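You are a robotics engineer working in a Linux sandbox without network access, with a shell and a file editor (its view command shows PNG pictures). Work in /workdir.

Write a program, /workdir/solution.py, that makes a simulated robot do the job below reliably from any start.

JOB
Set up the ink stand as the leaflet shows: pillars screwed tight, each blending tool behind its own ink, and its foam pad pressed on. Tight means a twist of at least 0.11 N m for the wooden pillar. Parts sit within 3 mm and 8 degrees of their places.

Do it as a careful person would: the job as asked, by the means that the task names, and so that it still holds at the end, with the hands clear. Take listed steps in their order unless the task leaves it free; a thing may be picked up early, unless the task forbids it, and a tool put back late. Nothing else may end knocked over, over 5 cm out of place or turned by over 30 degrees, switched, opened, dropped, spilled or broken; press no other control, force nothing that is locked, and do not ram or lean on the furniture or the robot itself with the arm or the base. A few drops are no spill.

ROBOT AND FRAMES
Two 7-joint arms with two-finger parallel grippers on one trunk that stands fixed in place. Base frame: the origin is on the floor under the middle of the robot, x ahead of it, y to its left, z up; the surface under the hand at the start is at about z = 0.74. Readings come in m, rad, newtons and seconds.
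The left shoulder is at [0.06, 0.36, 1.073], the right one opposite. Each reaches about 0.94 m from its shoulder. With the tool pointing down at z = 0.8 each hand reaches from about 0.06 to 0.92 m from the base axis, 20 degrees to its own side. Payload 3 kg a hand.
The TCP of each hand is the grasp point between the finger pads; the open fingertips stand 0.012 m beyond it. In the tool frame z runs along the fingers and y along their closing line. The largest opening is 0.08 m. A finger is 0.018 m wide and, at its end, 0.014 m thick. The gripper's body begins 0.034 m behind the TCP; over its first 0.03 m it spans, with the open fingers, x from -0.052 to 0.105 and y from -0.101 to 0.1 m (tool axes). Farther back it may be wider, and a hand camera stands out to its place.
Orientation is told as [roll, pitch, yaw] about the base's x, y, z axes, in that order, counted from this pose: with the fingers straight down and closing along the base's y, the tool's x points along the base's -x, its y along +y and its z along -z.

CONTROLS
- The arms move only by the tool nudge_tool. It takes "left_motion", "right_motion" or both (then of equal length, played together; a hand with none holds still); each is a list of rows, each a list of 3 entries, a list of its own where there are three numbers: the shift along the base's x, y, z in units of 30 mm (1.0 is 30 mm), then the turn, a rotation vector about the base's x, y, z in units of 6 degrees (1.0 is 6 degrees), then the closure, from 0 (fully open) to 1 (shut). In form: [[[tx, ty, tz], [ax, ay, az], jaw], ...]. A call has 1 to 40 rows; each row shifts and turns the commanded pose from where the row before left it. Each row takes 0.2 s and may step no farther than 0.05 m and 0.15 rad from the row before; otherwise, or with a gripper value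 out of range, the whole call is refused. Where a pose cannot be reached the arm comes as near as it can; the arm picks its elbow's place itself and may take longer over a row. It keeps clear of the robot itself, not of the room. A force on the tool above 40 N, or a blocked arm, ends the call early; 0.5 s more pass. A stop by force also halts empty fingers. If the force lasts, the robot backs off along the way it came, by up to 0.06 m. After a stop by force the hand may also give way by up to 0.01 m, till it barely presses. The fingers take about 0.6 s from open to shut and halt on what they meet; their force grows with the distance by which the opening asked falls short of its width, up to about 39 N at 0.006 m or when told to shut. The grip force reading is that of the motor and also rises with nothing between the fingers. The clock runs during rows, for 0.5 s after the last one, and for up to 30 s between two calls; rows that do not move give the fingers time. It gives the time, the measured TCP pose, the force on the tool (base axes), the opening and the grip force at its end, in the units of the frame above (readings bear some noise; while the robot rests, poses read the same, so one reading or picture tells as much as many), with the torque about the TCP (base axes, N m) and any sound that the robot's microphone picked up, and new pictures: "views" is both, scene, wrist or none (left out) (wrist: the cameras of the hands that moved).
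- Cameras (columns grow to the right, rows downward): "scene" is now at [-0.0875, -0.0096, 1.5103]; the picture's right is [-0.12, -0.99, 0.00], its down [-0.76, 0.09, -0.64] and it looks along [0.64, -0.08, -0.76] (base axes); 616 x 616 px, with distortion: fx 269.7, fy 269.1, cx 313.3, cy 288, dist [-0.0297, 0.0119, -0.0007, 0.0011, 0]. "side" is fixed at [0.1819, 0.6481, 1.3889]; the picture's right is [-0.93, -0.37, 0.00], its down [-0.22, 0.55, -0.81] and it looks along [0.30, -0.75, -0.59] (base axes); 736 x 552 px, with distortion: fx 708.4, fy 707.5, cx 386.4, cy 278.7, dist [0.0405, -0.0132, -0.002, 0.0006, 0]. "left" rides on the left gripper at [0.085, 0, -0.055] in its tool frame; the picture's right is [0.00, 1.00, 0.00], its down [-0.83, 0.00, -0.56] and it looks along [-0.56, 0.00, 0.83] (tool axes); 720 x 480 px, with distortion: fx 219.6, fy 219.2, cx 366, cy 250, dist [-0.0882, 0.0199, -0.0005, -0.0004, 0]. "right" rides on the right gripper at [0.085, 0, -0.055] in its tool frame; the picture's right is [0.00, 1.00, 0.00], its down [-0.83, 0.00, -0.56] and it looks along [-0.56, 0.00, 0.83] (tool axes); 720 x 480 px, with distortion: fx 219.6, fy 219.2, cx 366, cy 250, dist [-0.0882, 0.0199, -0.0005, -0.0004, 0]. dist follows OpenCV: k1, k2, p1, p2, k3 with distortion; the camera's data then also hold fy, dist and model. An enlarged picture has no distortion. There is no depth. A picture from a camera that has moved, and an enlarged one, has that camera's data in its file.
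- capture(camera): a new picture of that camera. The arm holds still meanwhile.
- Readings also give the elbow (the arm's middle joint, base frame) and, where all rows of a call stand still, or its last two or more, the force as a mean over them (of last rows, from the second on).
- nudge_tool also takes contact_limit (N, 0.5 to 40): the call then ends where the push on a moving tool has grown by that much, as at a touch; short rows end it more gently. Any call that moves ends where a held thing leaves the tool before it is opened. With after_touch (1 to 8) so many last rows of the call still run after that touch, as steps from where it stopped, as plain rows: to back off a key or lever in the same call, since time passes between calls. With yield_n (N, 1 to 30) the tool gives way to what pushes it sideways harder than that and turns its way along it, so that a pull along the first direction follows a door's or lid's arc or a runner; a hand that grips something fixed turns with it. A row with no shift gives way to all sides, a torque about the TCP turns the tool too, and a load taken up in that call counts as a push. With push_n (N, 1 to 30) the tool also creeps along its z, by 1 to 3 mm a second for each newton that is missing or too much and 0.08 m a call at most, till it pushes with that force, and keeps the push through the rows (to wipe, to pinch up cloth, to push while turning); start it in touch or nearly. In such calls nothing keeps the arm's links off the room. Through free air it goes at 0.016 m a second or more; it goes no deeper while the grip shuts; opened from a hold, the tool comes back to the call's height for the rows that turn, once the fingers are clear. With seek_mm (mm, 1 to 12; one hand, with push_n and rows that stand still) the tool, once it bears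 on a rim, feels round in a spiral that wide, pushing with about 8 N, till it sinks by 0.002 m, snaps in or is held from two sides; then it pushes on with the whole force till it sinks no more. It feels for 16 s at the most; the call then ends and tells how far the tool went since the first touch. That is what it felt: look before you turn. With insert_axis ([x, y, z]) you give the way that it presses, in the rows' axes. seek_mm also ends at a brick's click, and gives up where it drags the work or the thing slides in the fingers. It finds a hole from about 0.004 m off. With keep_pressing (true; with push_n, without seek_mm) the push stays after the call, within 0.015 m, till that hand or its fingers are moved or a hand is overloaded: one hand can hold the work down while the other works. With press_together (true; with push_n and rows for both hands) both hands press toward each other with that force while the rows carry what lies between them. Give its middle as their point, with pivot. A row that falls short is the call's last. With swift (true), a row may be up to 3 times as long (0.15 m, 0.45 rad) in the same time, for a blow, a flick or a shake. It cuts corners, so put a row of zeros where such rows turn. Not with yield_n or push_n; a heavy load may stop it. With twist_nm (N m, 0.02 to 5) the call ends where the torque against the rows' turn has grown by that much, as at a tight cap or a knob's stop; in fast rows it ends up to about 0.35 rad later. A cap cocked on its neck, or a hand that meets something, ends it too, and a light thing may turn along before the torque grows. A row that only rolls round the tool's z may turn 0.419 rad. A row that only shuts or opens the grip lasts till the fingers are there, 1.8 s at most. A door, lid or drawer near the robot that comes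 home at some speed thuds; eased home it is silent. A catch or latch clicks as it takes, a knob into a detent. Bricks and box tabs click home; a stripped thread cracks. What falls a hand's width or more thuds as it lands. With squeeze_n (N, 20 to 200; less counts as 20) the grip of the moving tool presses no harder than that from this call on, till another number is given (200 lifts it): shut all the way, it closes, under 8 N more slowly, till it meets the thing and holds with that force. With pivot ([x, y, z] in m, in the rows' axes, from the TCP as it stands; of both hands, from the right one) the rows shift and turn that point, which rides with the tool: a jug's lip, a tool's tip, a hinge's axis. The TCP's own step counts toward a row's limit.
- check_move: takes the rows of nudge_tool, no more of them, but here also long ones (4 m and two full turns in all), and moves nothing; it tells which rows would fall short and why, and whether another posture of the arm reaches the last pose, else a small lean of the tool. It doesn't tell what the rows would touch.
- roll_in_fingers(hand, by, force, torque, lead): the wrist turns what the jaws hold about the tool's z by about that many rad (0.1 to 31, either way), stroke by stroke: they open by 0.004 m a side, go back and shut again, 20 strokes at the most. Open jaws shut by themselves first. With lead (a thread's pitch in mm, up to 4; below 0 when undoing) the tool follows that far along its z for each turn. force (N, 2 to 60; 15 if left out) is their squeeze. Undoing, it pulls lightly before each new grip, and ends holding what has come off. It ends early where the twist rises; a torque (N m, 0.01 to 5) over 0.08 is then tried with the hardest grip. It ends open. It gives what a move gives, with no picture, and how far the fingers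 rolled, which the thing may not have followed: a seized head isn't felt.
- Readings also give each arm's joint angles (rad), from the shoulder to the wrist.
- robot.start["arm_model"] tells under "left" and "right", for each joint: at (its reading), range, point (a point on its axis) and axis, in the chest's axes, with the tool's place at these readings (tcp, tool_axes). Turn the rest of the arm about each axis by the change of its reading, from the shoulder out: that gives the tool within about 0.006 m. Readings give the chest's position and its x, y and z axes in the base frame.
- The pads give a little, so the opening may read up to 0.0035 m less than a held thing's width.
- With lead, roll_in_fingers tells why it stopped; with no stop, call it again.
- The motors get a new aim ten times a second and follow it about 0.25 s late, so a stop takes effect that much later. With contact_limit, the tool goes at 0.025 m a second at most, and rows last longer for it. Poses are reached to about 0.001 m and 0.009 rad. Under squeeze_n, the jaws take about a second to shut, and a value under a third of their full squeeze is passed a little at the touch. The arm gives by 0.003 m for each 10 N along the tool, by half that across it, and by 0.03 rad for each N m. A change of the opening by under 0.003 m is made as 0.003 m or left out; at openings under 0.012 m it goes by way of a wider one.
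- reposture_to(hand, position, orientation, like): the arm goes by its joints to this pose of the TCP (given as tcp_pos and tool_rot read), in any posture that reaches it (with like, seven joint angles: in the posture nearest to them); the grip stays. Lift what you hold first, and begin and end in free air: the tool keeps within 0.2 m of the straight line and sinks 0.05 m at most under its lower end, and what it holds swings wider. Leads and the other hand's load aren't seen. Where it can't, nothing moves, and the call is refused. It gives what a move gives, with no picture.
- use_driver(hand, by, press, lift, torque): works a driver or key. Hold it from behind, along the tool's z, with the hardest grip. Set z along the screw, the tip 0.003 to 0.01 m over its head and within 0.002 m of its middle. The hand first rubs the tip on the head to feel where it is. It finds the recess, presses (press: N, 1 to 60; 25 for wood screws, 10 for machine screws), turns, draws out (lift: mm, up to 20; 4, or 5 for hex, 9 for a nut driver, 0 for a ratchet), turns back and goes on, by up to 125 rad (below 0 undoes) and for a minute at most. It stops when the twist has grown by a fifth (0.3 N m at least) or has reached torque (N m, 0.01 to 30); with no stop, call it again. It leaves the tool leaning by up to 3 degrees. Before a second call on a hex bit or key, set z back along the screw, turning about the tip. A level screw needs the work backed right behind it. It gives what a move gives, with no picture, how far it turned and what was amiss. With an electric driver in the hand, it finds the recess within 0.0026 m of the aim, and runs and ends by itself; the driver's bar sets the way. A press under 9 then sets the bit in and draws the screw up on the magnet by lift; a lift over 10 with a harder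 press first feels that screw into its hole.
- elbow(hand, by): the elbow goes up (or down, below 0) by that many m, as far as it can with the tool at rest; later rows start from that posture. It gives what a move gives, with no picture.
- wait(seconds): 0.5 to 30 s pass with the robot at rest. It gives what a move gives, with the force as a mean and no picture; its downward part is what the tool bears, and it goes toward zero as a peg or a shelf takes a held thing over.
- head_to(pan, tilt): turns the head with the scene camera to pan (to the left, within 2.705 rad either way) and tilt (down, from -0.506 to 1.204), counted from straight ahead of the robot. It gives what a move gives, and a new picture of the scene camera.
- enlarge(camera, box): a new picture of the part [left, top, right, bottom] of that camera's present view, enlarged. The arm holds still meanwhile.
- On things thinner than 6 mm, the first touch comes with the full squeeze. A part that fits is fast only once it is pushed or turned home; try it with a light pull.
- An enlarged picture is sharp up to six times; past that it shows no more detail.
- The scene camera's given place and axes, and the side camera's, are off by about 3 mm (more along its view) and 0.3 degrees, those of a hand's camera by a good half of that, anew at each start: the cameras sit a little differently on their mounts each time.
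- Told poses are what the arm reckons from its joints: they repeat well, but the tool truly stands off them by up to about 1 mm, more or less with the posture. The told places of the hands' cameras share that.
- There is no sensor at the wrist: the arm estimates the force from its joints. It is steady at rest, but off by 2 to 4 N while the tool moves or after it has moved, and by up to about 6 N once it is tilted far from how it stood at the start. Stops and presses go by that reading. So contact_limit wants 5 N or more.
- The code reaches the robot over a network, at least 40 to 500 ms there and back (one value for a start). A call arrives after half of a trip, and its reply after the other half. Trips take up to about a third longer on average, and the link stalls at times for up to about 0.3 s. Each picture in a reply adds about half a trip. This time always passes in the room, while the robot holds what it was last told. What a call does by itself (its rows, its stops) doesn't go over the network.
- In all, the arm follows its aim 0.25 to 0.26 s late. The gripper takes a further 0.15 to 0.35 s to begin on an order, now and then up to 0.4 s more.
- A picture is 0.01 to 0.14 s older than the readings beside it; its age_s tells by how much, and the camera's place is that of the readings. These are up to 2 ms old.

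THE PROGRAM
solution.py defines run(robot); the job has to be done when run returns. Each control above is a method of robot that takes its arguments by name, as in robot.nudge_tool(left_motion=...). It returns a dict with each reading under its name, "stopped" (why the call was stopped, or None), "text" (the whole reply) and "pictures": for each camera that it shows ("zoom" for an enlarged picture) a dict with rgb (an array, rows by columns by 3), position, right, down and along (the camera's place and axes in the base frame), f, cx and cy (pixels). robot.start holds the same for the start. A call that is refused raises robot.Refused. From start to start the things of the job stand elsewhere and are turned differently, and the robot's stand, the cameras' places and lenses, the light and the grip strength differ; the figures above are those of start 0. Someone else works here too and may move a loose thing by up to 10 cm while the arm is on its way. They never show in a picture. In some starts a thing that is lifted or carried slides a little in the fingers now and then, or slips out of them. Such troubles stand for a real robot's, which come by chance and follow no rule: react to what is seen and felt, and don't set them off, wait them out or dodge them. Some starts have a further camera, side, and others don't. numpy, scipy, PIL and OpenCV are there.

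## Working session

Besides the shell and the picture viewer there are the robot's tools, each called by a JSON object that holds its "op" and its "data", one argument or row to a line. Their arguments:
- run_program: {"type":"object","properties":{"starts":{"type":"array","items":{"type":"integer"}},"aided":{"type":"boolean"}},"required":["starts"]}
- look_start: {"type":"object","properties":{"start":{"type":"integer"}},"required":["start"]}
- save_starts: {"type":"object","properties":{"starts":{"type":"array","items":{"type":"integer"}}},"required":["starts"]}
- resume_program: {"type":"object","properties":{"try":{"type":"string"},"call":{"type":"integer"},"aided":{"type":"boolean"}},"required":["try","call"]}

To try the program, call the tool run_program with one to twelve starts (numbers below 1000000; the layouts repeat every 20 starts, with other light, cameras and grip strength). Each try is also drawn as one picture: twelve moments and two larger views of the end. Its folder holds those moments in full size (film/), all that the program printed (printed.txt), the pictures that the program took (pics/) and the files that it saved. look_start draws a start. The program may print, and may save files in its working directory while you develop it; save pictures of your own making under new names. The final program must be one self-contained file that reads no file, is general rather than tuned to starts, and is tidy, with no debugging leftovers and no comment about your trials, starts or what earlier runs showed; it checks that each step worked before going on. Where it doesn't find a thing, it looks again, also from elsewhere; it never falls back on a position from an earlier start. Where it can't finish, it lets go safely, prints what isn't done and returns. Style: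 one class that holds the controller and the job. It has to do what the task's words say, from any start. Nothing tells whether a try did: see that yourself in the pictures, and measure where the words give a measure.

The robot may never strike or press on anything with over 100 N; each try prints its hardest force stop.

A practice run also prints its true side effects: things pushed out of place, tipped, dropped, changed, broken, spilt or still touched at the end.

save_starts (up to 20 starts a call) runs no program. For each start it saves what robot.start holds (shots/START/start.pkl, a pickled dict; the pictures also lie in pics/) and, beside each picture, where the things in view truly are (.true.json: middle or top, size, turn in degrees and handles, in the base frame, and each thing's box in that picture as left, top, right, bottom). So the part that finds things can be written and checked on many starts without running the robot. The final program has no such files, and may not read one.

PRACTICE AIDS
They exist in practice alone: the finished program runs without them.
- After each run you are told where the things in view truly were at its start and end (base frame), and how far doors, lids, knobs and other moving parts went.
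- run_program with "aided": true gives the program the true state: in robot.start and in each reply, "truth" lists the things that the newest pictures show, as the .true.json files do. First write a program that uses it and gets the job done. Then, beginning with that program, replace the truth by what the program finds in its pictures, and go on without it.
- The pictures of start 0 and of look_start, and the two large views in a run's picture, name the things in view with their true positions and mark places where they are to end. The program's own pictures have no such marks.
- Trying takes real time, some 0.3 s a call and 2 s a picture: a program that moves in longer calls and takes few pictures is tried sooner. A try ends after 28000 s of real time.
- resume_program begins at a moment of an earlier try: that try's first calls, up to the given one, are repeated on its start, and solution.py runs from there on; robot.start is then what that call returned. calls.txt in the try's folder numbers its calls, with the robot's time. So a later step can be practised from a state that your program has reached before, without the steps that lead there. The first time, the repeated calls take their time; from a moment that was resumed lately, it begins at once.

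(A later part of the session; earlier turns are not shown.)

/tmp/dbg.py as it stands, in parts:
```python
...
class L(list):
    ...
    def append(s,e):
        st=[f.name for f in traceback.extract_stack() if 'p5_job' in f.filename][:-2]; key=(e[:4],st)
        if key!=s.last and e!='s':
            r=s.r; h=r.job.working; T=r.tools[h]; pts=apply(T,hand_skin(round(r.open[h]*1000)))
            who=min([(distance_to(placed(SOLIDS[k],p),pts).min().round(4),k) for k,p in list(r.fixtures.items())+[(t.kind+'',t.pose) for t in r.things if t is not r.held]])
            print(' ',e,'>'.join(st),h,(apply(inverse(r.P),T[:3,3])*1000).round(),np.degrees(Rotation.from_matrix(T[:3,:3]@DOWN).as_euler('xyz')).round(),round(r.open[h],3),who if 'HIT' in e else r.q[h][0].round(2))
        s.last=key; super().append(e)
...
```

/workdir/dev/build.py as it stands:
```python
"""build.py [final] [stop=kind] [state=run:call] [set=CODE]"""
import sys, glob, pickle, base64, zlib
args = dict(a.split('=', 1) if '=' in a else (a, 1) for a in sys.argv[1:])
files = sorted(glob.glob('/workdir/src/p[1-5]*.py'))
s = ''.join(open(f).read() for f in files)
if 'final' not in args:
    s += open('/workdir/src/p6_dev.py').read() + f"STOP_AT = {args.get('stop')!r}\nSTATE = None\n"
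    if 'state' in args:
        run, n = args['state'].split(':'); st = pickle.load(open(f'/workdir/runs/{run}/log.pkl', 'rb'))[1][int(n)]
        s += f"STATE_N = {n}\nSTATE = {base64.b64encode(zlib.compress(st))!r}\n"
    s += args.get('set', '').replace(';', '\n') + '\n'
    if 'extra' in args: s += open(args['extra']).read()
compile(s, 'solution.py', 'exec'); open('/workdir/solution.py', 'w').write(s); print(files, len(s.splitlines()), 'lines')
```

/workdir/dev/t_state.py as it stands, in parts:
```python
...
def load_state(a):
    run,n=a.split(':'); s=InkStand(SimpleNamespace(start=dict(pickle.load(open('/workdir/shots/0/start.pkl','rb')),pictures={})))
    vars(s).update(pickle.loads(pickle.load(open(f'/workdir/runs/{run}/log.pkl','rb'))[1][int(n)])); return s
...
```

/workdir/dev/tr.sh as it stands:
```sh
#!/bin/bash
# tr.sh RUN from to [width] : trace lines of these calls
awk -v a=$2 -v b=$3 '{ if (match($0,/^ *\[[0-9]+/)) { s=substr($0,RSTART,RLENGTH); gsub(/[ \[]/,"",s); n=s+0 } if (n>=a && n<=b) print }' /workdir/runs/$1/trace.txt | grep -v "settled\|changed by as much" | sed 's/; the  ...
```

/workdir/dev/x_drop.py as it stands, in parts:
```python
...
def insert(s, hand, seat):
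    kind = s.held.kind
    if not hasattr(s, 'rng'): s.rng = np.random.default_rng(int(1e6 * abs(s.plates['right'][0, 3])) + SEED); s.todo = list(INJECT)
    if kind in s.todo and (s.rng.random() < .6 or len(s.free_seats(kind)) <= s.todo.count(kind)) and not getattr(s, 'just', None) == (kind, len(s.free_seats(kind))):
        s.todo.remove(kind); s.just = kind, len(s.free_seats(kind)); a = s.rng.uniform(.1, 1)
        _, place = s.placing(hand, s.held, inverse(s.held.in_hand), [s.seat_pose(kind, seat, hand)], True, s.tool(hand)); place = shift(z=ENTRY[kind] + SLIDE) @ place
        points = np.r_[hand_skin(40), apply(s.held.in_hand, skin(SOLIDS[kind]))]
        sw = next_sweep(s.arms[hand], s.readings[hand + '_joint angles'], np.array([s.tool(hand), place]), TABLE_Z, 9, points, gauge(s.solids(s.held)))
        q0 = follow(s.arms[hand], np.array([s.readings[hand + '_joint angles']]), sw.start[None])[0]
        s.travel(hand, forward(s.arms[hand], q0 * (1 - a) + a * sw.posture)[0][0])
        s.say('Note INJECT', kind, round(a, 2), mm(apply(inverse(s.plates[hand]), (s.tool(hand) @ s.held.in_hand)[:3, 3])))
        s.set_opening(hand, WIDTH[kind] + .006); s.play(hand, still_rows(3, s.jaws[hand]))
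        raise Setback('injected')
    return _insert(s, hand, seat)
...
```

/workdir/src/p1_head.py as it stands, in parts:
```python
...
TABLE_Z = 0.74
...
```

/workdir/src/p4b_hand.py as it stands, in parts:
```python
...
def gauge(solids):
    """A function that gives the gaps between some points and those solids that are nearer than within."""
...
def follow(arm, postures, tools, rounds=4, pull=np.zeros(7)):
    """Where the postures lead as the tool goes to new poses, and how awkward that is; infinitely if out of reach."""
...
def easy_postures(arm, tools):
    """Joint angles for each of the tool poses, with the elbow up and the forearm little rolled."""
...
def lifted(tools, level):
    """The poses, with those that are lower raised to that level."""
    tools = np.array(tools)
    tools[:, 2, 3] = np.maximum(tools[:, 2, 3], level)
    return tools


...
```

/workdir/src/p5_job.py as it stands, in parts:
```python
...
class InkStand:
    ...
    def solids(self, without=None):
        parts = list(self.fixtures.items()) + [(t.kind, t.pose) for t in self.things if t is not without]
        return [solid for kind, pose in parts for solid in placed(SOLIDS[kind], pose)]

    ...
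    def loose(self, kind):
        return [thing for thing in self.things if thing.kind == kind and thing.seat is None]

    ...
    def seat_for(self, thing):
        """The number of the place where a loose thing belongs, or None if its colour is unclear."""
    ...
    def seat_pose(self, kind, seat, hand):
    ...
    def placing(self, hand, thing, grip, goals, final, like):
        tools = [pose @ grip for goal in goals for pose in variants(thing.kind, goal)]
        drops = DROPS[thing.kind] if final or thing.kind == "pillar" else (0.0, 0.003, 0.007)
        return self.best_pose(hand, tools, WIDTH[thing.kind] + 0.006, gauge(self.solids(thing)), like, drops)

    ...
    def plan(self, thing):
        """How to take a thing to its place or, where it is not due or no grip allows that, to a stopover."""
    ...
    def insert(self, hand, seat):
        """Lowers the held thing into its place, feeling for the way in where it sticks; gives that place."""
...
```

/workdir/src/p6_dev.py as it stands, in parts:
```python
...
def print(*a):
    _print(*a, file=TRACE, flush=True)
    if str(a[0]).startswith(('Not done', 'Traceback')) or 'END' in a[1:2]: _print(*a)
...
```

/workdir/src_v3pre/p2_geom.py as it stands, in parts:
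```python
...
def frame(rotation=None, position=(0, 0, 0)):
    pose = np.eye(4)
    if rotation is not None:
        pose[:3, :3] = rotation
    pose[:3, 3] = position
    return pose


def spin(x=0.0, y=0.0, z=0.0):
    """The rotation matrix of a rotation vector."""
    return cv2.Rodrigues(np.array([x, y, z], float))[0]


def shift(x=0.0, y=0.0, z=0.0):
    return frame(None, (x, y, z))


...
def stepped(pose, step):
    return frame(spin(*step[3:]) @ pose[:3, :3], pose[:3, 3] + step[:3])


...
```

```bash
cd /workdir && python dev/build.py && cat dev/brief.sh dev/ev.sh
```

```text
['/workdir/src/p1_head.py', '/workdir/src/p2_geom.py', '/workdir/src/p3_vision.py', '/workdir/src/p4_find.py', '/workdir/src/p4b_hand.py', '/workdir/src/p5_job.py'] 1797 lines
#!/bin/bash
# brief.sh RUNPREFIX [max lines] : the notable lines of each trace
for d in /workdir/runs/$1*; do echo "== $(basename $d)"; grep -E "Setback|NOT IN|RESUME|reviewed|SOUND|Error|stopped|check:|None|Note" $d/trace.txt | grep -v "changed by as much\|torque asked\|^     \|inspect \(pillar\|rail\)" | sed 's/; the commanded.*//; s/ cpu[0-9]*//' | cut -c1-150 | head -${2:-12}; done
#!/bin/bash
# ev.sh RUNPREFIX [max lines]: events of the recovery
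for d in /workdir/runs/$1*; do echo "== $(basename $d)"; awk '/ADVANCE/{k=$NF} /Note|Setback|NOT IN|RESUME|Error|passed its limit|blocked|None$|final False/{print} /^     /{if($1==k && ($NF!="t0"||k=="rail") && k!="pillar")print}' $d/trace.txt | grep -v "injected\|shoved clear\|plan pillar.*False\|^Setback.*left the tool" | sed 's/; the commanded.*//; s/ cpu[0-9]*//; s/, / /g; s/ [0-9]*s\]/]/; s/\([0-9]\)\.[0-9]\([] ]\)/\1\2/g; s/final False open [0-9.]*//; s/cost [0-9.]* //; s/Note //; s/rpy //g' | awk '{a=$2 $3 $4; if(!(a==p && $2=="plan")) print; p=a}' | cut -c1-115 | head -${2:-25}; done
```

{"op": "run_program", "data": {
  "starts": [56,57,58,59,60,63],
  "aided": true
}}

```text
start 56: the program ran to its end; ended at 1261 s after 601 calls; force stops 0; side effects: none; picture: runs/027_start56/film.png
truly, at the start (base frame, m): five hole rail middle [0.555, -0.08, 0.764], turned -90.0 degrees; brown ink cube middle [0.315, -0.008, 0.76], turned 134.0 degrees; brown blending tool middle [0.49, 0.175, 0.793], turned -90.0 degrees; brown foam pad middle [0.405, 0.19, 0.755], turned -90.0 degrees; blue ink cube middle [0.332, -0.198, 0.76], turned 16.0 degrees; blue blending tool middle [0.55, 0.15, 0.793], turned -90.0 degrees; blue foam pad middle [0.334, 0.21, 0.755], turned -52.0 degrees; green ink cube middle [0.352, -0.44, 0.76], turned -127.0 degrees; green blending tool middle [0.55, 0.2, 0.793], turned -90.0 degrees; green foam pad middle [0.405, 0.25, 0.755], turned -90.0 degrees; red ink cube middle [0.282, -0.273, 0.756], turned -141.0 degrees; red blending tool middle [0.49, 0.225, 0.793], turned -90.0 degrees; red foam pad middle [0.335, 0.16, 0.755], turned -90.0 degrees; yellow ink cube middle [0.287, -0.062, 0.757], turned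 -114.0 degrees; yellow blending tool middle [0.55, 0.25, 0.793], turned -90.0 degrees; yellow foam pad middle [0.405, 0.13, 0.755], turned -90.0 degrees
truly, at the end (base frame, m): five hole rail middle [0.455, -0.081, 0.838], turned -90.0 degrees; brown ink cube middle [0.392, 0.008, 0.771], turned 180.0 degrees; brown blending tool middle [0.455, 0.007, 0.824], turned -90.0 degrees; brown foam pad middle [0.455, 0.007, 0.863], turned -135.0 degrees; blue ink cube middle [0.393, -0.036, 0.771], turned -180.0 degrees; blue blending tool middle [0.455, -0.037, 0.824], turned -90.0 degrees; blue foam pad middle [0.455, -0.037, 0.863], turned -53.0 degrees; green ink cube middle [0.393, -0.081, 0.771], turned 90.0 degrees; green blending tool middle [0.456, -0.081, 0.824], turned -90.0 degrees; green foam pad middle [0.456, -0.082, 0.863], turned -106.0 degrees; red ink cube middle [0.392, -0.125, 0.771], turned 0.0 degrees; red blending tool middle [0.455, -0.126, 0.824], turned -90.0 degrees; red foam pad middle [0.455, -0.126, 0.863], turned -105.0 degrees; yellow ink cube middle [0.392, -0.168, 0.771], turned 90.0 degrees; yellow blending tool middle [0.455, -0.169, 0.824], turned -90.0 degrees; yellow foam pad middle [0.455, -0.169, 0.863], turned -136.0 degrees
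[600 1261s cpu163] END []
[601 1261s cpu163] END true errors {'rail': [1.0], 'cube': [1.0, 0.0, 1.0, 1.4, 1.0], 'tool': [1.1, 1.1, 1.5, 2.1, 1.1], 'pad': [1.1, 1.1, 2.3, 2.1, 1.1]}

start 57: the program ran to its end; ended at 1128 s after 570 calls; force stops 0; side effects: none; picture: runs/027_start57/film.png
truly, at the start (base frame, m): five hole rail middle [0.705, -0.03, 0.764], turned -90.0 degrees; brown ink cube middle [0.432, -0.001, 0.756], turned 28.0 degrees; brown blending tool middle [0.64, 0.225, 0.793], turned -90.0 degrees; brown foam pad middle [0.555, 0.24, 0.755], turned -90.0 degrees; blue ink cube middle [0.646, -0.388, 0.76], turned -102.0 degrees; blue blending tool middle [0.7, 0.2, 0.793], turned -90.0 degrees; blue foam pad middle [0.485, 0.27, 0.755], turned -90.0 degrees; green ink cube middle [0.435, -0.247, 0.756], turned 0.0 degrees; green blending tool middle [0.7, 0.25, 0.793], turned -90.0 degrees; green foam pad middle [0.555, 0.3, 0.755], turned -90.0 degrees; red ink cube middle [0.513, -0.385, 0.76], turned -40.0 degrees; red blending tool middle [0.64, 0.275, 0.793], turned -90.0 degrees; red foam pad middle [0.485, 0.21, 0.755], turned -90.0 degrees; yellow ink cube middle [0.612, -0.258, 0.76], turned -60.0 degrees; yellow blending tool middle [0.7, 0.3, 0.793], turned -90.0 degrees; yellow foam pad middle [0.555, 0.18, 0.755], turned -90.0 degrees
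truly, at the end (base frame, m): five hole rail middle [0.605, -0.03, 0.838], turned -90.0 degrees; brown ink cube middle [0.543, 0.058, 0.771], turned 0.0 degrees; brown blending tool middle [0.605, 0.057, 0.824], turned -90.0 degrees; brown foam pad middle [0.605, 0.058, 0.863], turned -90.0 degrees; blue ink cube middle [0.543, 0.014, 0.771], turned -91.0 degrees; blue blending tool middle [0.605, 0.013, 0.824], turned -90.0 degrees; blue foam pad middle [0.606, 0.013, 0.863], turned -134.0 degrees; green ink cube middle [0.543, -0.03, 0.771], turned 180.0 degrees; green blending tool middle [0.605, -0.03, 0.824], turned -90.0 degrees; green foam pad middle [0.606, -0.03, 0.863], turned -108.0 degrees; red ink cube middle [0.542, -0.074, 0.771], turned -90.0 degrees; red blending tool middle [0.605, -0.075, 0.824], turned -90.0 degrees; red foam pad middle [0.605, -0.075, 0.863], turned -91.0 degrees; yellow ink cube middle [0.543, -0.118, 0.771], turned -90.0 degrees; yellow blending tool middle [0.605, -0.119, 0.824], turned -91.0 degrees; yellow foam pad middle [0.605, -0.119, 0.863], turned -135.0 degrees
[569 1127s cpu116] END []
[570 1127s cpu116] END true errors {'rail': [0.0], 'cube': [0.0, 0.0, 0.0, 1.0, 0.0], 'tool': [1.1, 1.1, 0.5, 1.1, 1.1], 'pad': [0.5, 1.5, 1.1, 1.1, 1.1]}

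start 58: the program ran to its end; ended at 1162 s after 603 calls; force stops 0; side effects: none; picture: runs/027_start58/film.png
truly, at the start (base frame, m): five hole rail middle [0.555, -0.08, 0.764], turned -90.0 degrees; brown ink cube middle [0.339, -0.265, 0.76], turned 109.0 degrees; brown blending tool middle [0.49, 0.175, 0.793], turned -90.0 degrees; brown foam pad middle [0.405, 0.19, 0.755], turned -90.0 degrees; blue ink cube middle [0.302, -0.329, 0.76], turned 82.0 degrees; blue blending tool middle [0.55, 0.15, 0.793], turned -90.0 degrees; blue foam pad middle [0.335, 0.22, 0.755], turned -90.0 degrees; green ink cube middle [0.457, -0.461, 0.756], turned -30.0 degrees; green blending tool middle [0.55, 0.2, 0.793], turned -90.0 degrees; green foam pad middle [0.405, 0.25, 0.755], turned -90.0 degrees; red ink cube middle [0.467, -0.283, 0.76], turned 135.0 degrees; red blending tool middle [0.49, 0.225, 0.793], turned -90.0 degrees; red foam pad middle [0.335, 0.16, 0.755], turned -90.0 degrees; yellow ink cube middle [0.299, -0.199, 0.76], turned -58.0 degrees; yellow blending tool middle [0.55, 0.25, 0.793], turned -90.0 degrees; yellow foam pad middle [0.405, 0.13, 0.755], turned -90.0 degrees
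truly, at the end (base frame, m): five hole rail middle [0.455, -0.081, 0.838], turned -90.0 degrees; brown ink cube middle [0.393, 0.007, 0.771], turned 0.0 degrees; brown blending tool middle [0.455, 0.007, 0.824], turned -89.0 degrees; brown foam pad middle [0.456, 0.007, 0.863], turned -90.0 degrees; blue ink cube middle [0.394, -0.036, 0.771], turned -90.0 degrees; blue blending tool middle [0.454, -0.037, 0.824], turned -90.0 degrees; blue foam pad middle [0.455, -0.037, 0.863], turned -106.0 degrees; green ink cube middle [0.393, -0.081, 0.771], turned -90.0 degrees; green blending tool middle [0.454, -0.081, 0.824], turned -90.0 degrees; green foam pad middle [0.454, -0.082, 0.863], turned -106.0 degrees; red ink cube middle [0.393, -0.124, 0.771], turned 90.0 degrees; red blending tool middle [0.454, -0.125, 0.824], turned -90.0 degrees; red foam pad middle [0.454, -0.125, 0.863], turned -135.0 degrees; yellow ink cube middle [0.393, -0.169, 0.771], turned 0.0 degrees; yellow blending tool middle [0.455, -0.169, 0.824], turned -90.0 degrees; yellow foam pad middle [0.455, -0.168, 0.863], turned -135.0 degrees
[602 1162s cpu140] END []
[603 1162s cpu140] END true errors {'rail': [1.0], 'cube': [1.0, 1.0, 1.0, 0.0, 1.0], 'tool': [1.1, 1.5, 1.5, 1.5, 1.1], 'pad': [1.5, 1.1, 2.3, 1.5, 0.5]}

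start 59: the program ran to its end; ended at 1263 s after 594 calls; force stops 0; side effects: none; picture: runs/027_start59/film.png
truly, at the start (base frame, m): five hole rail middle [0.555, -0.03, 0.764], turned -90.0 degrees; brown ink cube middle [0.469, -0.41, 0.756], turned 90.0 degrees; brown blending tool middle [0.49, 0.225, 0.793], turned -90.0 degrees; brown foam pad middle [0.417, 0.258, 0.755], turned 44.0 degrees; blue ink cube middle [0.305, -0.408, 0.758], turned 144.0 degrees; blue blending tool middle [0.55, 0.2, 0.793], turned -90.0 degrees; blue foam pad middle [0.335, 0.27, 0.755], turned -90.0 degrees; green ink cube middle [0.446, -0.337, 0.76], turned 88.0 degrees; green blending tool middle [0.55, 0.25, 0.793], turned -90.0 degrees; green foam pad middle [0.419, 0.318, 0.755], turned 83.0 degrees; red ink cube middle [0.318, -0.169, 0.76], turned 58.0 degrees; red blending tool middle [0.49, 0.275, 0.793], turned -90.0 degrees; red foam pad middle [0.335, 0.21, 0.755], turned -90.0 degrees; yellow ink cube middle [0.469, -0.282, 0.76], turned -98.0 degrees; yellow blending tool middle [0.55, 0.3, 0.793], turned -90.0 degrees; yellow foam pad middle [0.415, 0.17, 0.755], turned 26.0 degrees
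truly, at the end (base frame, m): five hole rail middle [0.455, -0.03, 0.838], turned -90.0 degrees; brown ink cube middle [0.394, 0.058, 0.771], turned -180.0 degrees; brown blending tool middle [0.455, 0.059, 0.824], turned -90.0 degrees; brown foam pad middle [0.455, 0.058, 0.863], turned 14.0 degrees; blue ink cube middle [0.394, 0.014, 0.771], turned -2.0 degrees; blue blending tool middle [0.455, 0.015, 0.824], turned -90.0 degrees; blue foam pad middle [0.455, 0.015, 0.863], turned -105.0 degrees; green ink cube middle [0.394, -0.03, 0.771], turned 0.0 degrees; green blending tool middle [0.455, -0.03, 0.824], turned -90.0 degrees; green foam pad middle [0.455, -0.03, 0.863], turned 52.0 degrees; red ink cube middle [0.394, -0.074, 0.771], turned -91.0 degrees; red blending tool middle [0.455, -0.073, 0.824], turned -90.0 degrees; red foam pad middle [0.456, -0.074, 0.863], turned -90.0 degrees; yellow ink cube middle [0.393, -0.118, 0.771], turned -90.0 degrees; yellow blending tool middle [0.456, -0.117, 0.824], turned -90.0 degrees; yellow foam pad middle [0.457, -0.118, 0.863], turned 4.0 degrees
[593 1262s cpu112] END []
[594 1262s cpu112] END true errors {'rail': [0.0], 'cube': [1.0, 1.0, 1.0, 1.0, 0.0], 'tool': [1.1, 1.1, 0.5, 1.1, 1.5], 'pad': [0.5, 1.1, 0.5, 1.1, 2.1]}

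start 60: the program ran to its end; ended at 1058 s after 538 calls; force stops 0; side effects: none; picture: runs/027_start60/film.png
truly, at the start (base frame, m): five hole rail middle [0.655, -0.08, 0.764], turned -90.0 degrees; brown ink cube middle [0.38, -0.335, 0.755], turned -170.0 degrees; brown blending tool middle [0.59, 0.175, 0.793], turned -90.0 degrees; brown foam pad middle [0.505, 0.19, 0.755], turned -90.0 degrees; blue ink cube middle [0.38, -0.217, 0.755], turned -93.0 degrees; blue blending tool middle [0.65, 0.15, 0.793], turned -90.0 degrees; blue foam pad middle [0.435, 0.22, 0.755], turned -90.0 degrees; green ink cube middle [0.567, -0.396, 0.76], turned -127.0 degrees; green blending tool middle [0.65, 0.2, 0.793], turned -90.0 degrees; green foam pad middle [0.505, 0.25, 0.755], turned -90.0 degrees; red ink cube middle [0.443, -0.263, 0.76], turned -93.0 degrees; red blending tool middle [0.59, 0.225, 0.793], turned -90.0 degrees; red foam pad middle [0.435, 0.16, 0.755], turned -90.0 degrees; yellow ink cube middle [0.399, -0.445, 0.76], turned -79.0 degrees; yellow blending tool middle [0.65, 0.25, 0.793], turned -90.0 degrees; yellow foam pad middle [0.525, 0.118, 0.755], turned 101.0 degrees
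truly, at the end (base frame, m): five hole rail middle [0.555, -0.081, 0.838], turned -90.0 degrees; brown ink cube middle [0.494, 0.008, 0.771], turned 0.0 degrees; brown blending tool middle [0.555, 0.007, 0.824], turned -90.0 degrees; brown foam pad middle [0.555, 0.007, 0.863], turned -89.0 degrees; blue ink cube middle [0.493, -0.037, 0.771], turned 90.0 degrees; blue blending tool middle [0.555, -0.038, 0.824], turned -90.0 degrees; blue foam pad middle [0.555, -0.037, 0.863], turned -90.0 degrees; green ink cube middle [0.493, -0.081, 0.771], turned 180.0 degrees; green blending tool middle [0.555, -0.081, 0.824], turned -90.0 degrees; green foam pad middle [0.555, -0.081, 0.863], turned -90.0 degrees; red ink cube middle [0.492, -0.124, 0.771], turned 180.0 degrees; red blending tool middle [0.555, -0.125, 0.824], turned -90.0 degrees; red foam pad middle [0.555, -0.125, 0.863], turned -135.0 degrees; yellow ink cube middle [0.493, -0.169, 0.771], turned 180.0 degrees; yellow blending tool middle [0.555, -0.17, 0.824], turned -90.0 degrees; yellow foam pad middle [0.554, -0.169, 0.863], turned 72.0 degrees
[537 1058s cpu97] END []
[538 1058s cpu97] END true errors {'rail': [1.0], 'cube': [1.0, 1.0, 1.0, 1.0, 1.0], 'tool': [1.1, 2.1, 1.1, 1.1, 2.1], 'pad': [1.1, 1.1, 1.1, 1.1, 1.5]}

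start 63: the program ran to its end; ended at 1190 s after 567 calls; force stops 0; side effects: none; picture: runs/027_start63/film.png
truly, at the start (base frame, m): five hole rail middle [0.655, 0.02, 0.764], turned -90.0 degrees; brown ink cube middle [0.409, 0.081, 0.76], turned 151.0 degrees; brown blending tool middle [0.59, 0.275, 0.793], turned -90.0 degrees; brown foam pad middle [0.505, 0.29, 0.755], turned -90.0 degrees; blue ink cube middle [0.381, 0.006, 0.755], turned -84.0 degrees; blue blending tool middle [0.65, 0.25, 0.793], turned -90.0 degrees; blue foam pad middle [0.435, 0.32, 0.755], turned -90.0 degrees; green ink cube middle [0.384, -0.145, 0.757], turned 52.0 degrees; green blending tool middle [0.65, 0.3, 0.793], turned -90.0 degrees; green foam pad middle [0.514, 0.359, 0.755], turned 73.0 degrees; red ink cube middle [0.676, -0.341, 0.76], turned 54.0 degrees; red blending tool middle [0.59, 0.325, 0.793], turned -90.0 degrees; red foam pad middle [0.426, 0.272, 0.755], turned -15.0 degrees; yellow ink cube middle [0.558, -0.319, 0.76], turned -147.0 degrees; yellow blending tool middle [0.65, 0.35, 0.793], turned -90.0 degrees; yellow foam pad middle [0.505, 0.23, 0.755], turned -90.0 degrees
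truly, at the end (base frame, m): five hole rail middle [0.555, 0.019, 0.838], turned -90.0 degrees; brown ink cube middle [0.493, 0.107, 0.771], turned 180.0 degrees; brown blending tool middle [0.555, 0.108, 0.824], turned -90.0 degrees; brown foam pad middle [0.554, 0.108, 0.863], turned -90.0 degrees; blue ink cube middle [0.494, 0.063, 0.771], turned 90.0 degrees; blue blending tool middle [0.555, 0.063, 0.824], turned -90.0 degrees; blue foam pad middle [0.556, 0.063, 0.863], turned -87.0 degrees; green ink cube middle [0.494, 0.019, 0.771], turned 180.0 degrees; green blending tool middle [0.555, 0.018, 0.824], turned -90.0 degrees; green foam pad middle [0.555, 0.018, 0.863], turned 73.0 degrees; red ink cube middle [0.493, -0.025, 0.771], turned 0.0 degrees; red blending tool middle [0.555, -0.025, 0.824], turned -90.0 degrees; red foam pad middle [0.554, -0.024, 0.863], turned -105.0 degrees; yellow ink cube middle [0.493, -0.068, 0.771], turned 90.0 degrees; yellow blending tool middle [0.555, -0.07, 0.824], turned -90.0 degrees; yellow foam pad middle [0.555, -0.069, 0.863], turned -135.0 degrees
[566 1189s cpu147] END []
[567 1189s cpu147] END true errors {'rail': [1.0], 'cube': [1.0, 1.4, 1.4, 1.0, 0.0], 'tool': [0.5, 1.1, 2.1, 1.1, 2.1], 'pad': [1.1, 1.5, 2.1, 1.1, 1.1]}
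```

```bash
cd /workdir && rm -rf src_v3pre && cp -r src src_v3 && dev/brief.sh 027 14; grep -h "plan rail" runs/027*/trace.txt | cut -c1-170; grep -h "held rail" runs/027*/trace.txt | cut -c1-170
```

```text
== 027_start56
  [194] reposture_to stopped: stopped (right hand): the held thing left the tool
  [194] SOUND thud
Setback: stopped (right hand): the held thing left the tool
  [257] reposture_to stopped: stopped (right hand): the held thing left the tool
Setback: stopped (right hand): the held thing left the tool
[595 1250s] reviewed [(0.93, 0.7), (0.94, 0.6), (0.95, 0.7), (0.91, 0.4), (0.92, 0.5), (0.95, 1.1), (0.94, 0.7), (0.96, 1.1), (0.95, 1.3), (0.95, 1.3)
== 027_start57
  [163] nudge_tool stopped: stopped in row 2 (right hand): it sank and bears again, or is held from two sides [0.6042, -0.1582, 0.829] [0.361, 0.468, 
[426 902s] NOT IN PLACE pad [1.6, -1.2, -0.2] 0.0
[564 1118s] reviewed [(0.95, 0.5), (0.96, 0.7), (0.9, 0.8), (0.95, 0.6), (0.94, 0.6), (0.94, 0.7), (0.95, 0.8), (0.95, 0.4), (0.94, 0.4), (0.94, 0.9)]
== 027_start58
Setback: the cube is not where it was
[597 1154s] reviewed [(0.84, 1.1), (0.89, 1.0), (0.88, 1.7), (0.85, 1.4), (0.84, 1.1), (0.91, 0.4), (0.9, 0.9), (0.91, 1.2), (0.91, 1.7), (0.94, 1.0)]
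== 027_start59
Setback: the cube cannot be set down as it is held
[590 1255s] reviewed [(0.93, 0.7), (0.92, 0.8), (0.94, 0.9), (0.93, 0.6), (0.89, 1.2), (0.94, 2.2), (0.94, 1.6), (0.95, 1.2), (0.94, 1.3), (0.95, 1.8)
== 027_start60
  [118] nudge_tool stopped: stopped in row 2 (right hand): it sank and bears again, or is held from two sides [0.5557, 0.0474, 0.8284] [0.693, 0.606, 
[532 1050s] reviewed [(0.89, 0.9), (0.94, 0.8), (0.94, 0.9), (0.94, 1.2), (0.94, 0.5), (0.95, 1.0), (0.93, 1.3), (0.93, 0.9), (0.95, 1.6), (0.94, 1.3)
== 027_start63
  [206] nudge_tool stopped: stopped in row 2 (right hand): it sank and bears again, or is held from two sides [0.4894, 0.0187, 0.787] [0.859, 0.541, -
Setback: the cube is not where it was
[561 1179s] reviewed [(0.89, 1.6), (0.92, 1.5), (0.91, 1.6), (0.9, 0.8), (0.92, 1.5), (0.93, 1.0), (0.92, 1.1), (0.93, 1.2), (0.95, 1.4), (0.95, 1.6)]
[145 457s cpu44] plan rail 0 right cost 2.8 final True open 0.052 pick [554.9, -80.4, 769.6] rpy [0.0, 0.0, 90.1] place [456.1, -80.1, 843.4] rpy [-0.1, -0.0, 90.1]
[149 465s cpu44] plan rail 0 right cost 2.7 final True open 0.052 pick [556.1, -80.4, 770.0] rpy [0.0, 0.0, 90.0] place [456.1, -80.1, 843.4] rpy [-0.1, -0.0, 90.1]
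[169 486s cpu64] plan rail 0 right cost 3.4 final True open 0.052 pick [705.3, -30.9, 770.3] rpy [0.0, 0.0, 90.0] place [605.0, -29.9, 843.2] rpy [-0.0, -0.0, 89.8]
[173 493s cpu65] plan rail 0 right cost 3.3 final True open 0.052 pick [705.0, -29.9, 770.3] rpy [0.0, 0.0, 89.8] place [605.0, -29.9, 843.2] rpy [-0.0, -0.0, 89.8]
[170 471s cpu61] plan rail 0 right cost 2.8 final True open 0.052 pick [555.2, -79.3, 770.3] rpy [0.0, 0.0, 90.1] place [454.6, -80.3, 842.6] rpy [0.0, 0.1, 90.0]
[174 478s cpu61] plan rail 0 right cost 2.7 final True open 0.052 pick [554.5, -80.5, 770.3] rpy [0.0, 0.0, 90.0] place [454.6, -80.3, 842.6] rpy [0.0, 0.1, 90.0]
[145 467s cpu45] plan rail 0 right cost 2.9 final True open 0.052 pick [554.9, -29.6, 769.9] rpy [0.0, 0.0, 90.0] place [454.8, -29.7, 843.1] rpy [-0.0, 0.0, 90.0]
[149 475s cpu46] plan rail 0 right cost 2.8 final True open 0.052 pick [554.9, -29.9, 769.9] rpy [0.0, 0.0, 90.0] place [454.8, -29.7, 843.1] rpy [-0.0, 0.0, 90.0]
[167 468s cpu47] plan rail 0 right cost 3.3 final True open 0.052 pick [655.1, -79.5, 769.8] rpy [0.0, 0.0, 90.0] place [554.9, -80.0, 842.6] rpy [-0.0, -0.0, 90.1]
[171 478s cpu48] plan rail 0 right cost 3.0 final True open 0.052 pick [654.9, -80.2, 769.8] rpy [0.0, 0.0, 90.1] place [554.9, -80.0, 842.6] rpy [-0.0, -0.0, 90.1]
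[143 460s cpu76] plan rail 0 right cost 3.3 final True open 0.052 pick [654.8, 19.3, 770.0] rpy [0.0, 0.0, 90.2] place [555.5, 19.6, 843.1] rpy [-0.0, 0.0, 89.9]
[147 468s cpu77] plan rail 0 right cost 3.2 final True open 0.052 pick [655.7, 19.8, 770.0] rpy [0.0, 0.0, 89.9] place [555.5, 19.6, 843.1] rpy [-0.0, 0.0, 89.9]
[157 477s cpu45] held rail [0.88 0.89] open 0.0397 change [-1.0, -0.2, 0.2] [0.0, -0.1, -0.0] | five err [1.0, -0.2, 0.7] t0
[182 506s cpu65] held rail [0.86 0.87] open 0.0396 change [0.1, -0.2, 0.4] [0.1, -0.1, 0.3] | five err [0.1, 0.1, 0.1] t0
[183 490s cpu62] held rail [0.89 0.89] open 0.0394 change [-0.1, 0.1, 0.4] [-0.1, -0.0, -0.0] | five err [0.3, 0.0, -0.2] t0
[157 488s cpu46] held rail [0.88 0.88] open 0.0396 change [-1.1, 0.0, 0.6] [0.0, 0.1, 0.0] | five err [0.4, 1.0, 0.3] t0
[179 490s cpu48] held rail [0.88 0.88] open 0.0398 change [-0.2, 0.1, 0.8] [-0.0, -0.0, -0.2] | five err [0.3, 0.2, -0.3] t0
[156 481s cpu77] held rail [0.9 0.9] open 0.0395 change [-0.1, -0.1, 0.2] [-0.0, -0.0, -0.2] | five err [1.0, -0.4, 0.8] t0
```

```bash
cd /workdir && dev/tr.sh 027_start56 183 300 190 | grep -v "^     \(pad\|tool\)" | head -60; echo; grep -B9 -A5 "cannot be set down" runs/027_start59/trace.txt | cut -c1-200
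```

```text
[184 522s] inspect cube 0.83 221 [392.8 -35.6 772.1] tilt 0.1 yaw -179.9 | blue err [-0.2 0.4 1.1] t0
[184 522s] IN PLACE cube [-0.0 0.3 0.7] 0.1
[184 522s] ADVANCE cube
[184 522s] plan cube 2 right cost 2.7 final True open 0.044 pick [357.3 -444.4 775.7] rpy [0.0 -11.0 143.0] place [389.4 -80.1 796.7] rpy [0.0 -11.1 0.0]
[188 532s] inspect cube 0.92 126 [352.5 -440.5 760.9] tilt 0.1 yaw 53.0 | green err [0.5 -0.5 0.9] t0
[188 532s] plan cube 2 right cost 2.6 final True open 0.044 pick [356.3 -443.3 776.7] rpy [0.0 -11.0 143.0] place [389.4 -80.1 796.7] rpy [0.0 -11.1 0.0]
  [194] reposture_to stopped: stopped (right hand): the held thing left the tool
  [194] SOUND thud
Setback: stopped (right hand): the held thing left the tool
[225 584s] survey [94.4 278.8 44.0]
     cube 0.9 128 [361.7 -435.6 759.7] tilt 2.1 yaw 48.5 | green err [0.7 -1.6 -0.3] t0
     cube 0.89 20 [314.9 -7.9 759.4] tilt 1.6 yaw 43.6 | brown err [-0.1 0.1 -0.6] t0
     cube 0.88 46 [285.4 -62.3 755.5] tilt 23.4 yaw 67.4 | yellow err [-0.6 -0.3 -1.5] t23
     cube 0.84 1 [281.2 -274.7 754.4] tilt 17.3 yaw 39.1 | red err [0.2 -1.7 -1.6] t18
[225 584s] ADVANCE cube
[225 584s] plan cube 2 right cost 3.6 final True open 0.044 pick [365.3 -438.8 775.6] rpy [0.0 -11.0 138.5] place [389.4 -80.1 796.7] rpy [0.0 -11.1 0.0]
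[232 626s] inspect cube 0.92 126 [361.4 -434.2 760.7] tilt 0.0 yaw 47.5 | green err [0.4 -0.2 0.7] t0
[232 626s] plan cube 2 right cost 2.5 final True open 0.044 pick [364.9 -437.4 776.5] rpy [0.0 -11.0 137.5] place [389.4 -80.1 796.7] rpy [0.0 -11.1 0.0]
[240 645s] held cube [0.85 0.86] open 0.0314 change [-0.1 -0.0 -0.1] [0.0 0.0 -0.1] | green err [0.7 -0.4 1.2] t0
[240 645s] seat shift [-1.0 -0.1 -0.0 0.1 -0.0 -0.5] q 0.93
[244 650s] release at [393.0 -79.8 781.6] tilt 0.2 yaw -89.5 [-0.1 0.1 0.4] [0.735 0.288 -0.12 2.627 -0.784 0.103 1.391]
[247 653s] inspect cube 0.91 124 [393.5 -80.4 772.1] tilt 0.4 yaw -90.2 | green err [0.5 0.6 1.1] t0
[247 653s] IN PLACE cube [0.4 -0.3 0.8] 0.4
[247 653s] ADVANCE cube
[247 653s] plan cube 0 right cost 2.7 final True open 0.044 pick [318.1 -11.4 775.2] rpy [0.0 -11.0 133.6] place [389.3 7.9 796.8] rpy [0.0 -11.1 0.0]
[251 663s] inspect cube 0.91 24 [315.7 -7.9 760.9] tilt 0.3 yaw 44.0 | brown err [0.7 0.1 0.9] t0
[251 663s] plan cube 0 right cost 2.3 final True open 0.044 pick [319.0 -11.3 776.8] rpy [0.0 -11.0 134.0] place [389.3 7.9 796.8] rpy [0.0 -11.1 0.0]
  [257] reposture_to stopped: stopped (right hand): the held thing left the tool
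Setback: stopped (right hand): the held thing left the tool
[288 713s] survey [94.3 278.8 44.1]
     cube 0.88 18 [325.9 -6.2 758.7] tilt 1.6 yaw 23.8 | brown err [-0.1 -0.2 -1.3] t0
     cube 0.88 45 [285.6 -62.3 754.8] tilt 23.5 yaw 67.7 | yellow err [-0.4 -0.3 -2.2] t23
     cube 0.83 1 [280.9 -274.3 753.8] tilt 15.6 yaw 35.1 | red err [-0.1 -1.3 -2.2] t18
[288 713s] ADVANCE cube
[288 713s] plan cube 0 left cost 3.3 final True open 0.044 pick [324.0 -1.9 775.2] rpy [0.0 -11.0 -66.2] place [389.3 7.9 796.8] rpy [0.0 -11.1 0.0]
[292 750s] inspect cube 0.91 17 [326.2 -5.8 759.9] tilt 0.1 yaw 24.1 | brown err [0.2 0.2 -0.1] t0
[292 750s] plan cube 0 left cost 3.0 final True open 0.038 pick [324.2 -1.5 775.8] rpy [0.0 -11.0 -65.9] place [389.3 7.9 796.8] rpy [0.0 -11.1 0.0]
[300 764s] held cube [0.88 0.88] open 0.0314 change [0.1 0.0 0.1] [-0.0 -0.0 0.0] | brown err [0.7 -0.1 0.1] t0
[300 764s] seat shift [0.3 -0.1 0.1 -0.0 -0.0 -0.1] q 0.94

[204 576s cpu51] seat shift [0.5, -0.3, -0.0, 0.0, 0.0, -0.4] q 0.96
[210 584s cpu51] settled 5 [-0.0, -0.4, -0.5, -1.5, 1.4, 1.5]
[211 585s cpu51] release at [393.5, 57.6, 772.7] tilt 0.1 yaw 90.1 [-1.5, -0.2, 1.3] [1.077, 0.464, -0.171, 2.334, -0.34, 0.241, 1.253]
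[214 588s cpu51] inspect cube 0.9 23 [393.2, 58.0, 771.5] tilt 0.1 yaw 90.2 | brown err [0.2, 0.0, 0.5] t0
[214 588s cpu51] IN PLACE cube [-0.1, 0.1, 0.4] 0.1
[214 588s cpu51] ADVANCE cube
[214 588s cpu52] plan cube 4 right cost 2.6 final True open 0.044 pick [468.7, -286.4, 775.6] rpy [-0.0, -11.0, 82.5] place [388.1, -117.7, 787.5] rpy [-0.0, -11.0, 0.0]
[218 600s cpu52] inspect cube 0.93 45 [469.0, -281.8, 760.7] tilt 0.2 yaw -7.9 | yellow err [0.0, 0.2, 0.7] t0
[218 600s cpu52] plan cube 4 right cost 2.3 final True open 0.044 pick [468.4, -286.4, 776.5] rpy [-0.0, -11.0, 82.1] place [388.1, -117.7, 787.5] rpy [-0.0, -11.0, 0.0]
Setback: the cube cannot be set down as it is held
[225 611s cpu53] held cube [0.9 0.9] open 0.0314 change [-0.1, 0.2, -0.1] [0.0, 0.0, 0.0] | yellow err [0.1, -0.1, 1.1] t0
[227 615s cpu53] release at [468.9, -281.5, 760.7] tilt 0.1 yaw -7.8 [-1.0, 1.1, 2.9] [0.007, 0.33, 0.218, 2.623, 0.744, 0.168, -1.953]
[259 661s cpu68] survey [95.2, 279.0, 44.0]
     tool 0.96 25 [489.6, 225.1, 818.7] tilt 1.8 yaw 0.0 | brown err [-1.0, 0.7, -0.3] t0
     tool 0.94 228 [549.8, 200.3, 819.2] tilt 1.1 yaw 0.0 | blue err [-0.6, 0.6, 0.2] t0
```

```bash
cd /workdir && cat dev/t_state.py; grep -A12 "^\[259 .*survey" runs/027_start59/trace.txt | grep -v "pad\|tool" | cut -c1-200;  dev/tr.sh 027_start59 259 285 200 | grep -v "^     "
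```

```text
"""t_state.py run:call... : what the planner would do from a saved state"""
import sys,time; sys.path.insert(0,'/workdir/dev')
from lib import *
def load_state(a):
    run,n=a.split(':'); s=InkStand(SimpleNamespace(start=dict(pickle.load(open('/workdir/shots/0/start.pkl','rb')),pictures={})))
    vars(s).update(pickle.loads(pickle.load(open(f'/workdir/runs/{run}/log.pkl','rb'))[1][int(n)])); return s
if __name__=='__main__':
  for a in sys.argv[1:]:
    s=load_state(a); P=s.fixtures['plate']; t0=time.time()
    sh=lambda p:f"{(apply(inverse(P),p[:3,3])*1000).round()} {np.degrees(Rotation.from_matrix(p[:3,:3]@DOWN).as_euler('xyz')).round()}"
    tp=s.touch_pose
    def touch(hand,thing,point,slide,*y): p=tp(hand,thing,point,slide,*y); print(a,'push' if y else 'drag',hand,(slide*1000).round(),sh(p)); raise KeyError
    def pick(t,p): print(a,'pick',t.kind,s.seat_for(t),p.hand,p.final,sh(p.pick),'->',sh(p.place)); raise KeyError
    s.touch_pose=touch; s.pick=pick; s.resume=lambda *a:None
    try: s.advance(s.unfinished()[0])
    except (KeyError,Setback) as e: print('  ',e,round(time.time()-t0),'s')
[259 661s cpu68] survey [95.2, 279.0, 44.0]
     cube 0.89 224 [304.8, -408.6, 757.7] tilt 22.1 yaw 50.8 | blue err [-0.2, 0.4, 0.7] t22
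     cube 0.88 0 [318.1, -168.8, 760.6] tilt 0.3 yaw 58.3 | red err [0.1, 0.2, 0.6] t0
     cube 0.88 49 [468.8, -281.3, 760.4] tilt 0.2 yaw -7.2 | yellow err [-0.2, 0.7, 0.4] t0
[259 661s] survey [95.2 279.0 44.0]
[259 661s] ADVANCE cube
[259 661s] plan cube 4 left cost 4.1 final True open 0.044 pick [464.2 -280.7 776.2] rpy [-0.0 -11.0 -7.2] place [388.1 -117.7 787.5] rpy [-0.0 -11.0 0.0]
[265 687s] inspect cube 0.9 44 [468.7 -281.6 760.1] tilt 0.1 yaw -7.9 | yellow err [-0.3 0.4 0.1] t0
[265 687s] plan cube 4 left cost 4.0 final True open 0.044 pick [464.0 -280.9 775.9] rpy [-0.0 -11.0 -7.9] place [388.1 -117.7 787.5] rpy [-0.0 -11.0 0.0]
[274 706s] held cube [0.89 0.89] open 0.0314 change [-0.8 0.2 -0.2] [-0.0 0.1 -0.0] | yellow err [-0.2 0.0 0.3] t0
[274 706s] seat shift [0.6 -0.1 0.1 -0.1 0.0 0.3] q 0.96
[279 713s] release at [392.5 -117.8 771.3] tilt 0.3 yaw 0.1 [1.4 -1.6 4.2] [1.115 0.557 -0.138 2.161 -0.271 0.326 1.255]
[282 716s] inspect cube 0.88 45 [392.4 -117.5 771.7] tilt 0.1 yaw 0.3 | yellow err [-0.6 0.5 0.7] t0
[282 716s] IN PLACE cube [-0.9 0.5 0.7] 0.1
[282 716s] ADVANCE cube
[282 716s] plan cube 1 right cost 5.8 final True open 0.044 pick [305.9 -413.5 767.4] rpy [19.6 24.1 -30.9] place [391.4 14.3 796.5] rpy [0.0 12.0 -180.0]
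```

```bash
cd /workdir && cat > /tmp/t1.py <<'EOF'
import sys; sys.path.insert(0,'/workdir/dev')
from t_state import *
s=load_state('027_start59:214'); t=[t for t in s.loose('cube') if s.seat_for(t)==4][0]
p=s.plan(t); arm=s.arms['right']
np.set_printoptions(precision=3,suppress=True,linewidth=200)
print(arm.limits)
for dx in (0,-.0005,-.001,-.003):
    T=(shift(x=dx)@p.place)[None]; q=easy_postures(arm,T)
    for level in TABLE_Z + np.array([0, 0.07, 0.12, 0.17, 0.22]):
        q,st=follow(arm,q,lifted(T,level))
        if dx==0 or level>.95: print(dx,level,q[0],st)
EOF
OMP_NUM_THREADS=1 python /tmp/t1.py
```

```text
[[-2.862 -1.728 -2.862  0.105 -2.862 -0.576 -3.648]
 [ 2.862  1.728  2.862  3.037  2.862  3.124  2.077]]
0 0.74 [ 1.138  0.32  -0.418  2.752  0.05  -0.046  0.697] [0.334]
0 0.81 [ 1.279  0.243 -0.566  2.771  0.032  0.021  0.704] [0.5]
0 0.86 [ 1.736  0.034 -1.128  2.782 -0.405  0.203  1.002] [1.375]
0 0.91 [ 1.751 -0.352 -1.203  2.728 -0.902  0.555  1.327] [0.63]
0 0.96 [ 1.651 -0.542 -1.047  2.701 -0.891  0.777  1.307] [0.537]
-0.0005 0.96 [ 1.653 -0.546 -1.049  2.702 -0.895  0.78   1.31 ] [0.541]
-0.001 0.96 [ 1.655 -0.55  -1.05   2.703 -0.898  0.783  1.313] [0.544]
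-0.003 0.96 [ 1.664 -0.563 -1.056  2.706 -0.911  0.794  1.325] [0.559]
```

```bash
cd /workdir && cat > /tmp/t1.py <<'EOF'
import sys; sys.path.insert(0,'/workdir/dev')
from t_state import *
s=load_state('027_start59:214'); t=[t for t in s.loose('cube') if s.seat_for(t)==4][0]
p=s.plan(t); arm=s.arms['right']; rng=np.random.default_rng(0)
np.set_printoptions(precision=3,suppress=True,linewidth=200)
gaps=gauge(s.solids(t)); goal=s.seat_pose('cube',4,'right')
for k in range(12):
    g=stepped(p.grip,rng.normal(size=6)*[.0005,0,.0005,.005,.005,.005]); out=[]
    for lean in (0,.04,.08,.12):
        c,pl=s.placing('right',t,g,[goal @ shift(z=-0.01) @ frame(spin(y=-lean)) @ shift(z=0.01)],True,p.pick); out.append(round(c,2))
    print(out)
for lean in np.arange(-.04,.14,.02):
    T=stepped(p.place,np.r_[0,0,0,0,-lean,0])[None]; q=easy_postures(arm,T); o=[]
    for level in TABLE_Z + np.array([0, 0.07, 0.12, 0.17, 0.22]):
        q,st=follow(arm,q,lifted(T,level)); o.append(st[0])
    print(round(lean,2),np.array(o))
EOF
OMP_NUM_THREADS=1 python /tmp/t1.py
```

```text
[inf, inf, inf, inf]
[inf, inf, inf, inf]
[inf, inf, inf, inf]
[inf, inf, inf, inf]
[inf, inf, inf, inf]
[np.float64(1.91), inf, inf, inf]
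[inf, inf, inf, inf]
[np.float64(1.77), inf, inf, inf]
[np.float64(2.06), inf, inf, inf]
[inf, inf, inf, inf]
[np.float64(1.83), inf, inf, inf]
[np.float64(2.02), inf, inf, inf]
-0.04 [0.36  0.501 0.486 0.311 0.262]
-0.02 [0.346 0.507 0.704 0.447 0.392]
0.0 [0.334 0.5   1.375 0.63  0.537]
0.02 [0.325 0.491 3.461   inf   inf]
0.04 [0.32  0.483 1.596   inf   inf]
0.06 [0.316 0.477 0.962   inf   inf]
0.08 [0.312 0.472 0.72  1.761   inf]
0.1 [0.304 0.463 0.606 1.411   inf]
0.12 [0.29  0.44  0.55  1.218   inf]
```

```bash
cd /workdir && cat > /tmp/slips.py <<'EOF'
import re,glob,numpy as np
for f in sorted(glob.glob('runs/0[12]*/trace.txt')):
    r=f.split('/')[1]
    if int(r[:3])<12 or int(r[:3]) in (23,24,25,26): continue
    n=0; out=[]; last=''
    for l in open(f):
        if 'release at' in l: n+=1
        m=re.search(r'plan (\w+)',l)
        if m: last=m[1]
        if l.startswith('Setback') and ('left the tool' in l or 'not in the fingers' in l): n+=1; out.append(f'{n}:{last}:OUT')
        m=re.search(r'held (\w+) .* change \[([-\d., ]+)\] \[([-\d., ]+)\]',l)
        if m:
            d=np.linalg.norm([float(x) for x in m[2].split(',')])
            if d>3 and m[1]!='pad': out.append(f'{n+1}:{m[1]}:{d:.0f}')
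    if out or 0: print(r,n,' '.join(out))
EOF
python /tmp/slips.py; ls -d runs/01[2-9]* runs/02[0127]* | wc -l
```

```text
014_start4 21 1:pillar:OUT
014_start6 23 4:pillar:OUT 6:rail:OUT
014_start7 21 2:pillar:3
019_start15 23 9:cube:4 9:cube:5 11:cube:9 11:cube:10
019_start24 23 8:cube:8 9:cube:12 9:cube:5
019_start28 17 6:rail:OUT 9:cube:6 11:cube:3 12:cube:3 12:cube:3
021_start25 3 3:pillar:OUT
021_start27 20 1:pillar:21 8:cube:OUT
021_start33 20 11:tool:4
027_start56 21 2:pillar:5 6:cube:OUT 8:cube:OUT 12:tool:3
50
```

```bash
cd /workdir && sed -i 's/a = s.rng.uniform(.1, 1)/a = s.rng.uniform(*AR)/' dev/x_drop.py && python dev/build.py extra=dev/x_drop.py set='SEED=0;AR=(0,.12);INJECT=["rail","cube","cube","tool","pad","pad"]'
```

```text
['/workdir/src/p1_head.py', '/workdir/src/p2_geom.py', '/workdir/src/p3_vision.py', '/workdir/src/p4_find.py', '/workdir/src/p4b_hand.py', '/workdir/src/p5_job.py'] 1815 lines
```

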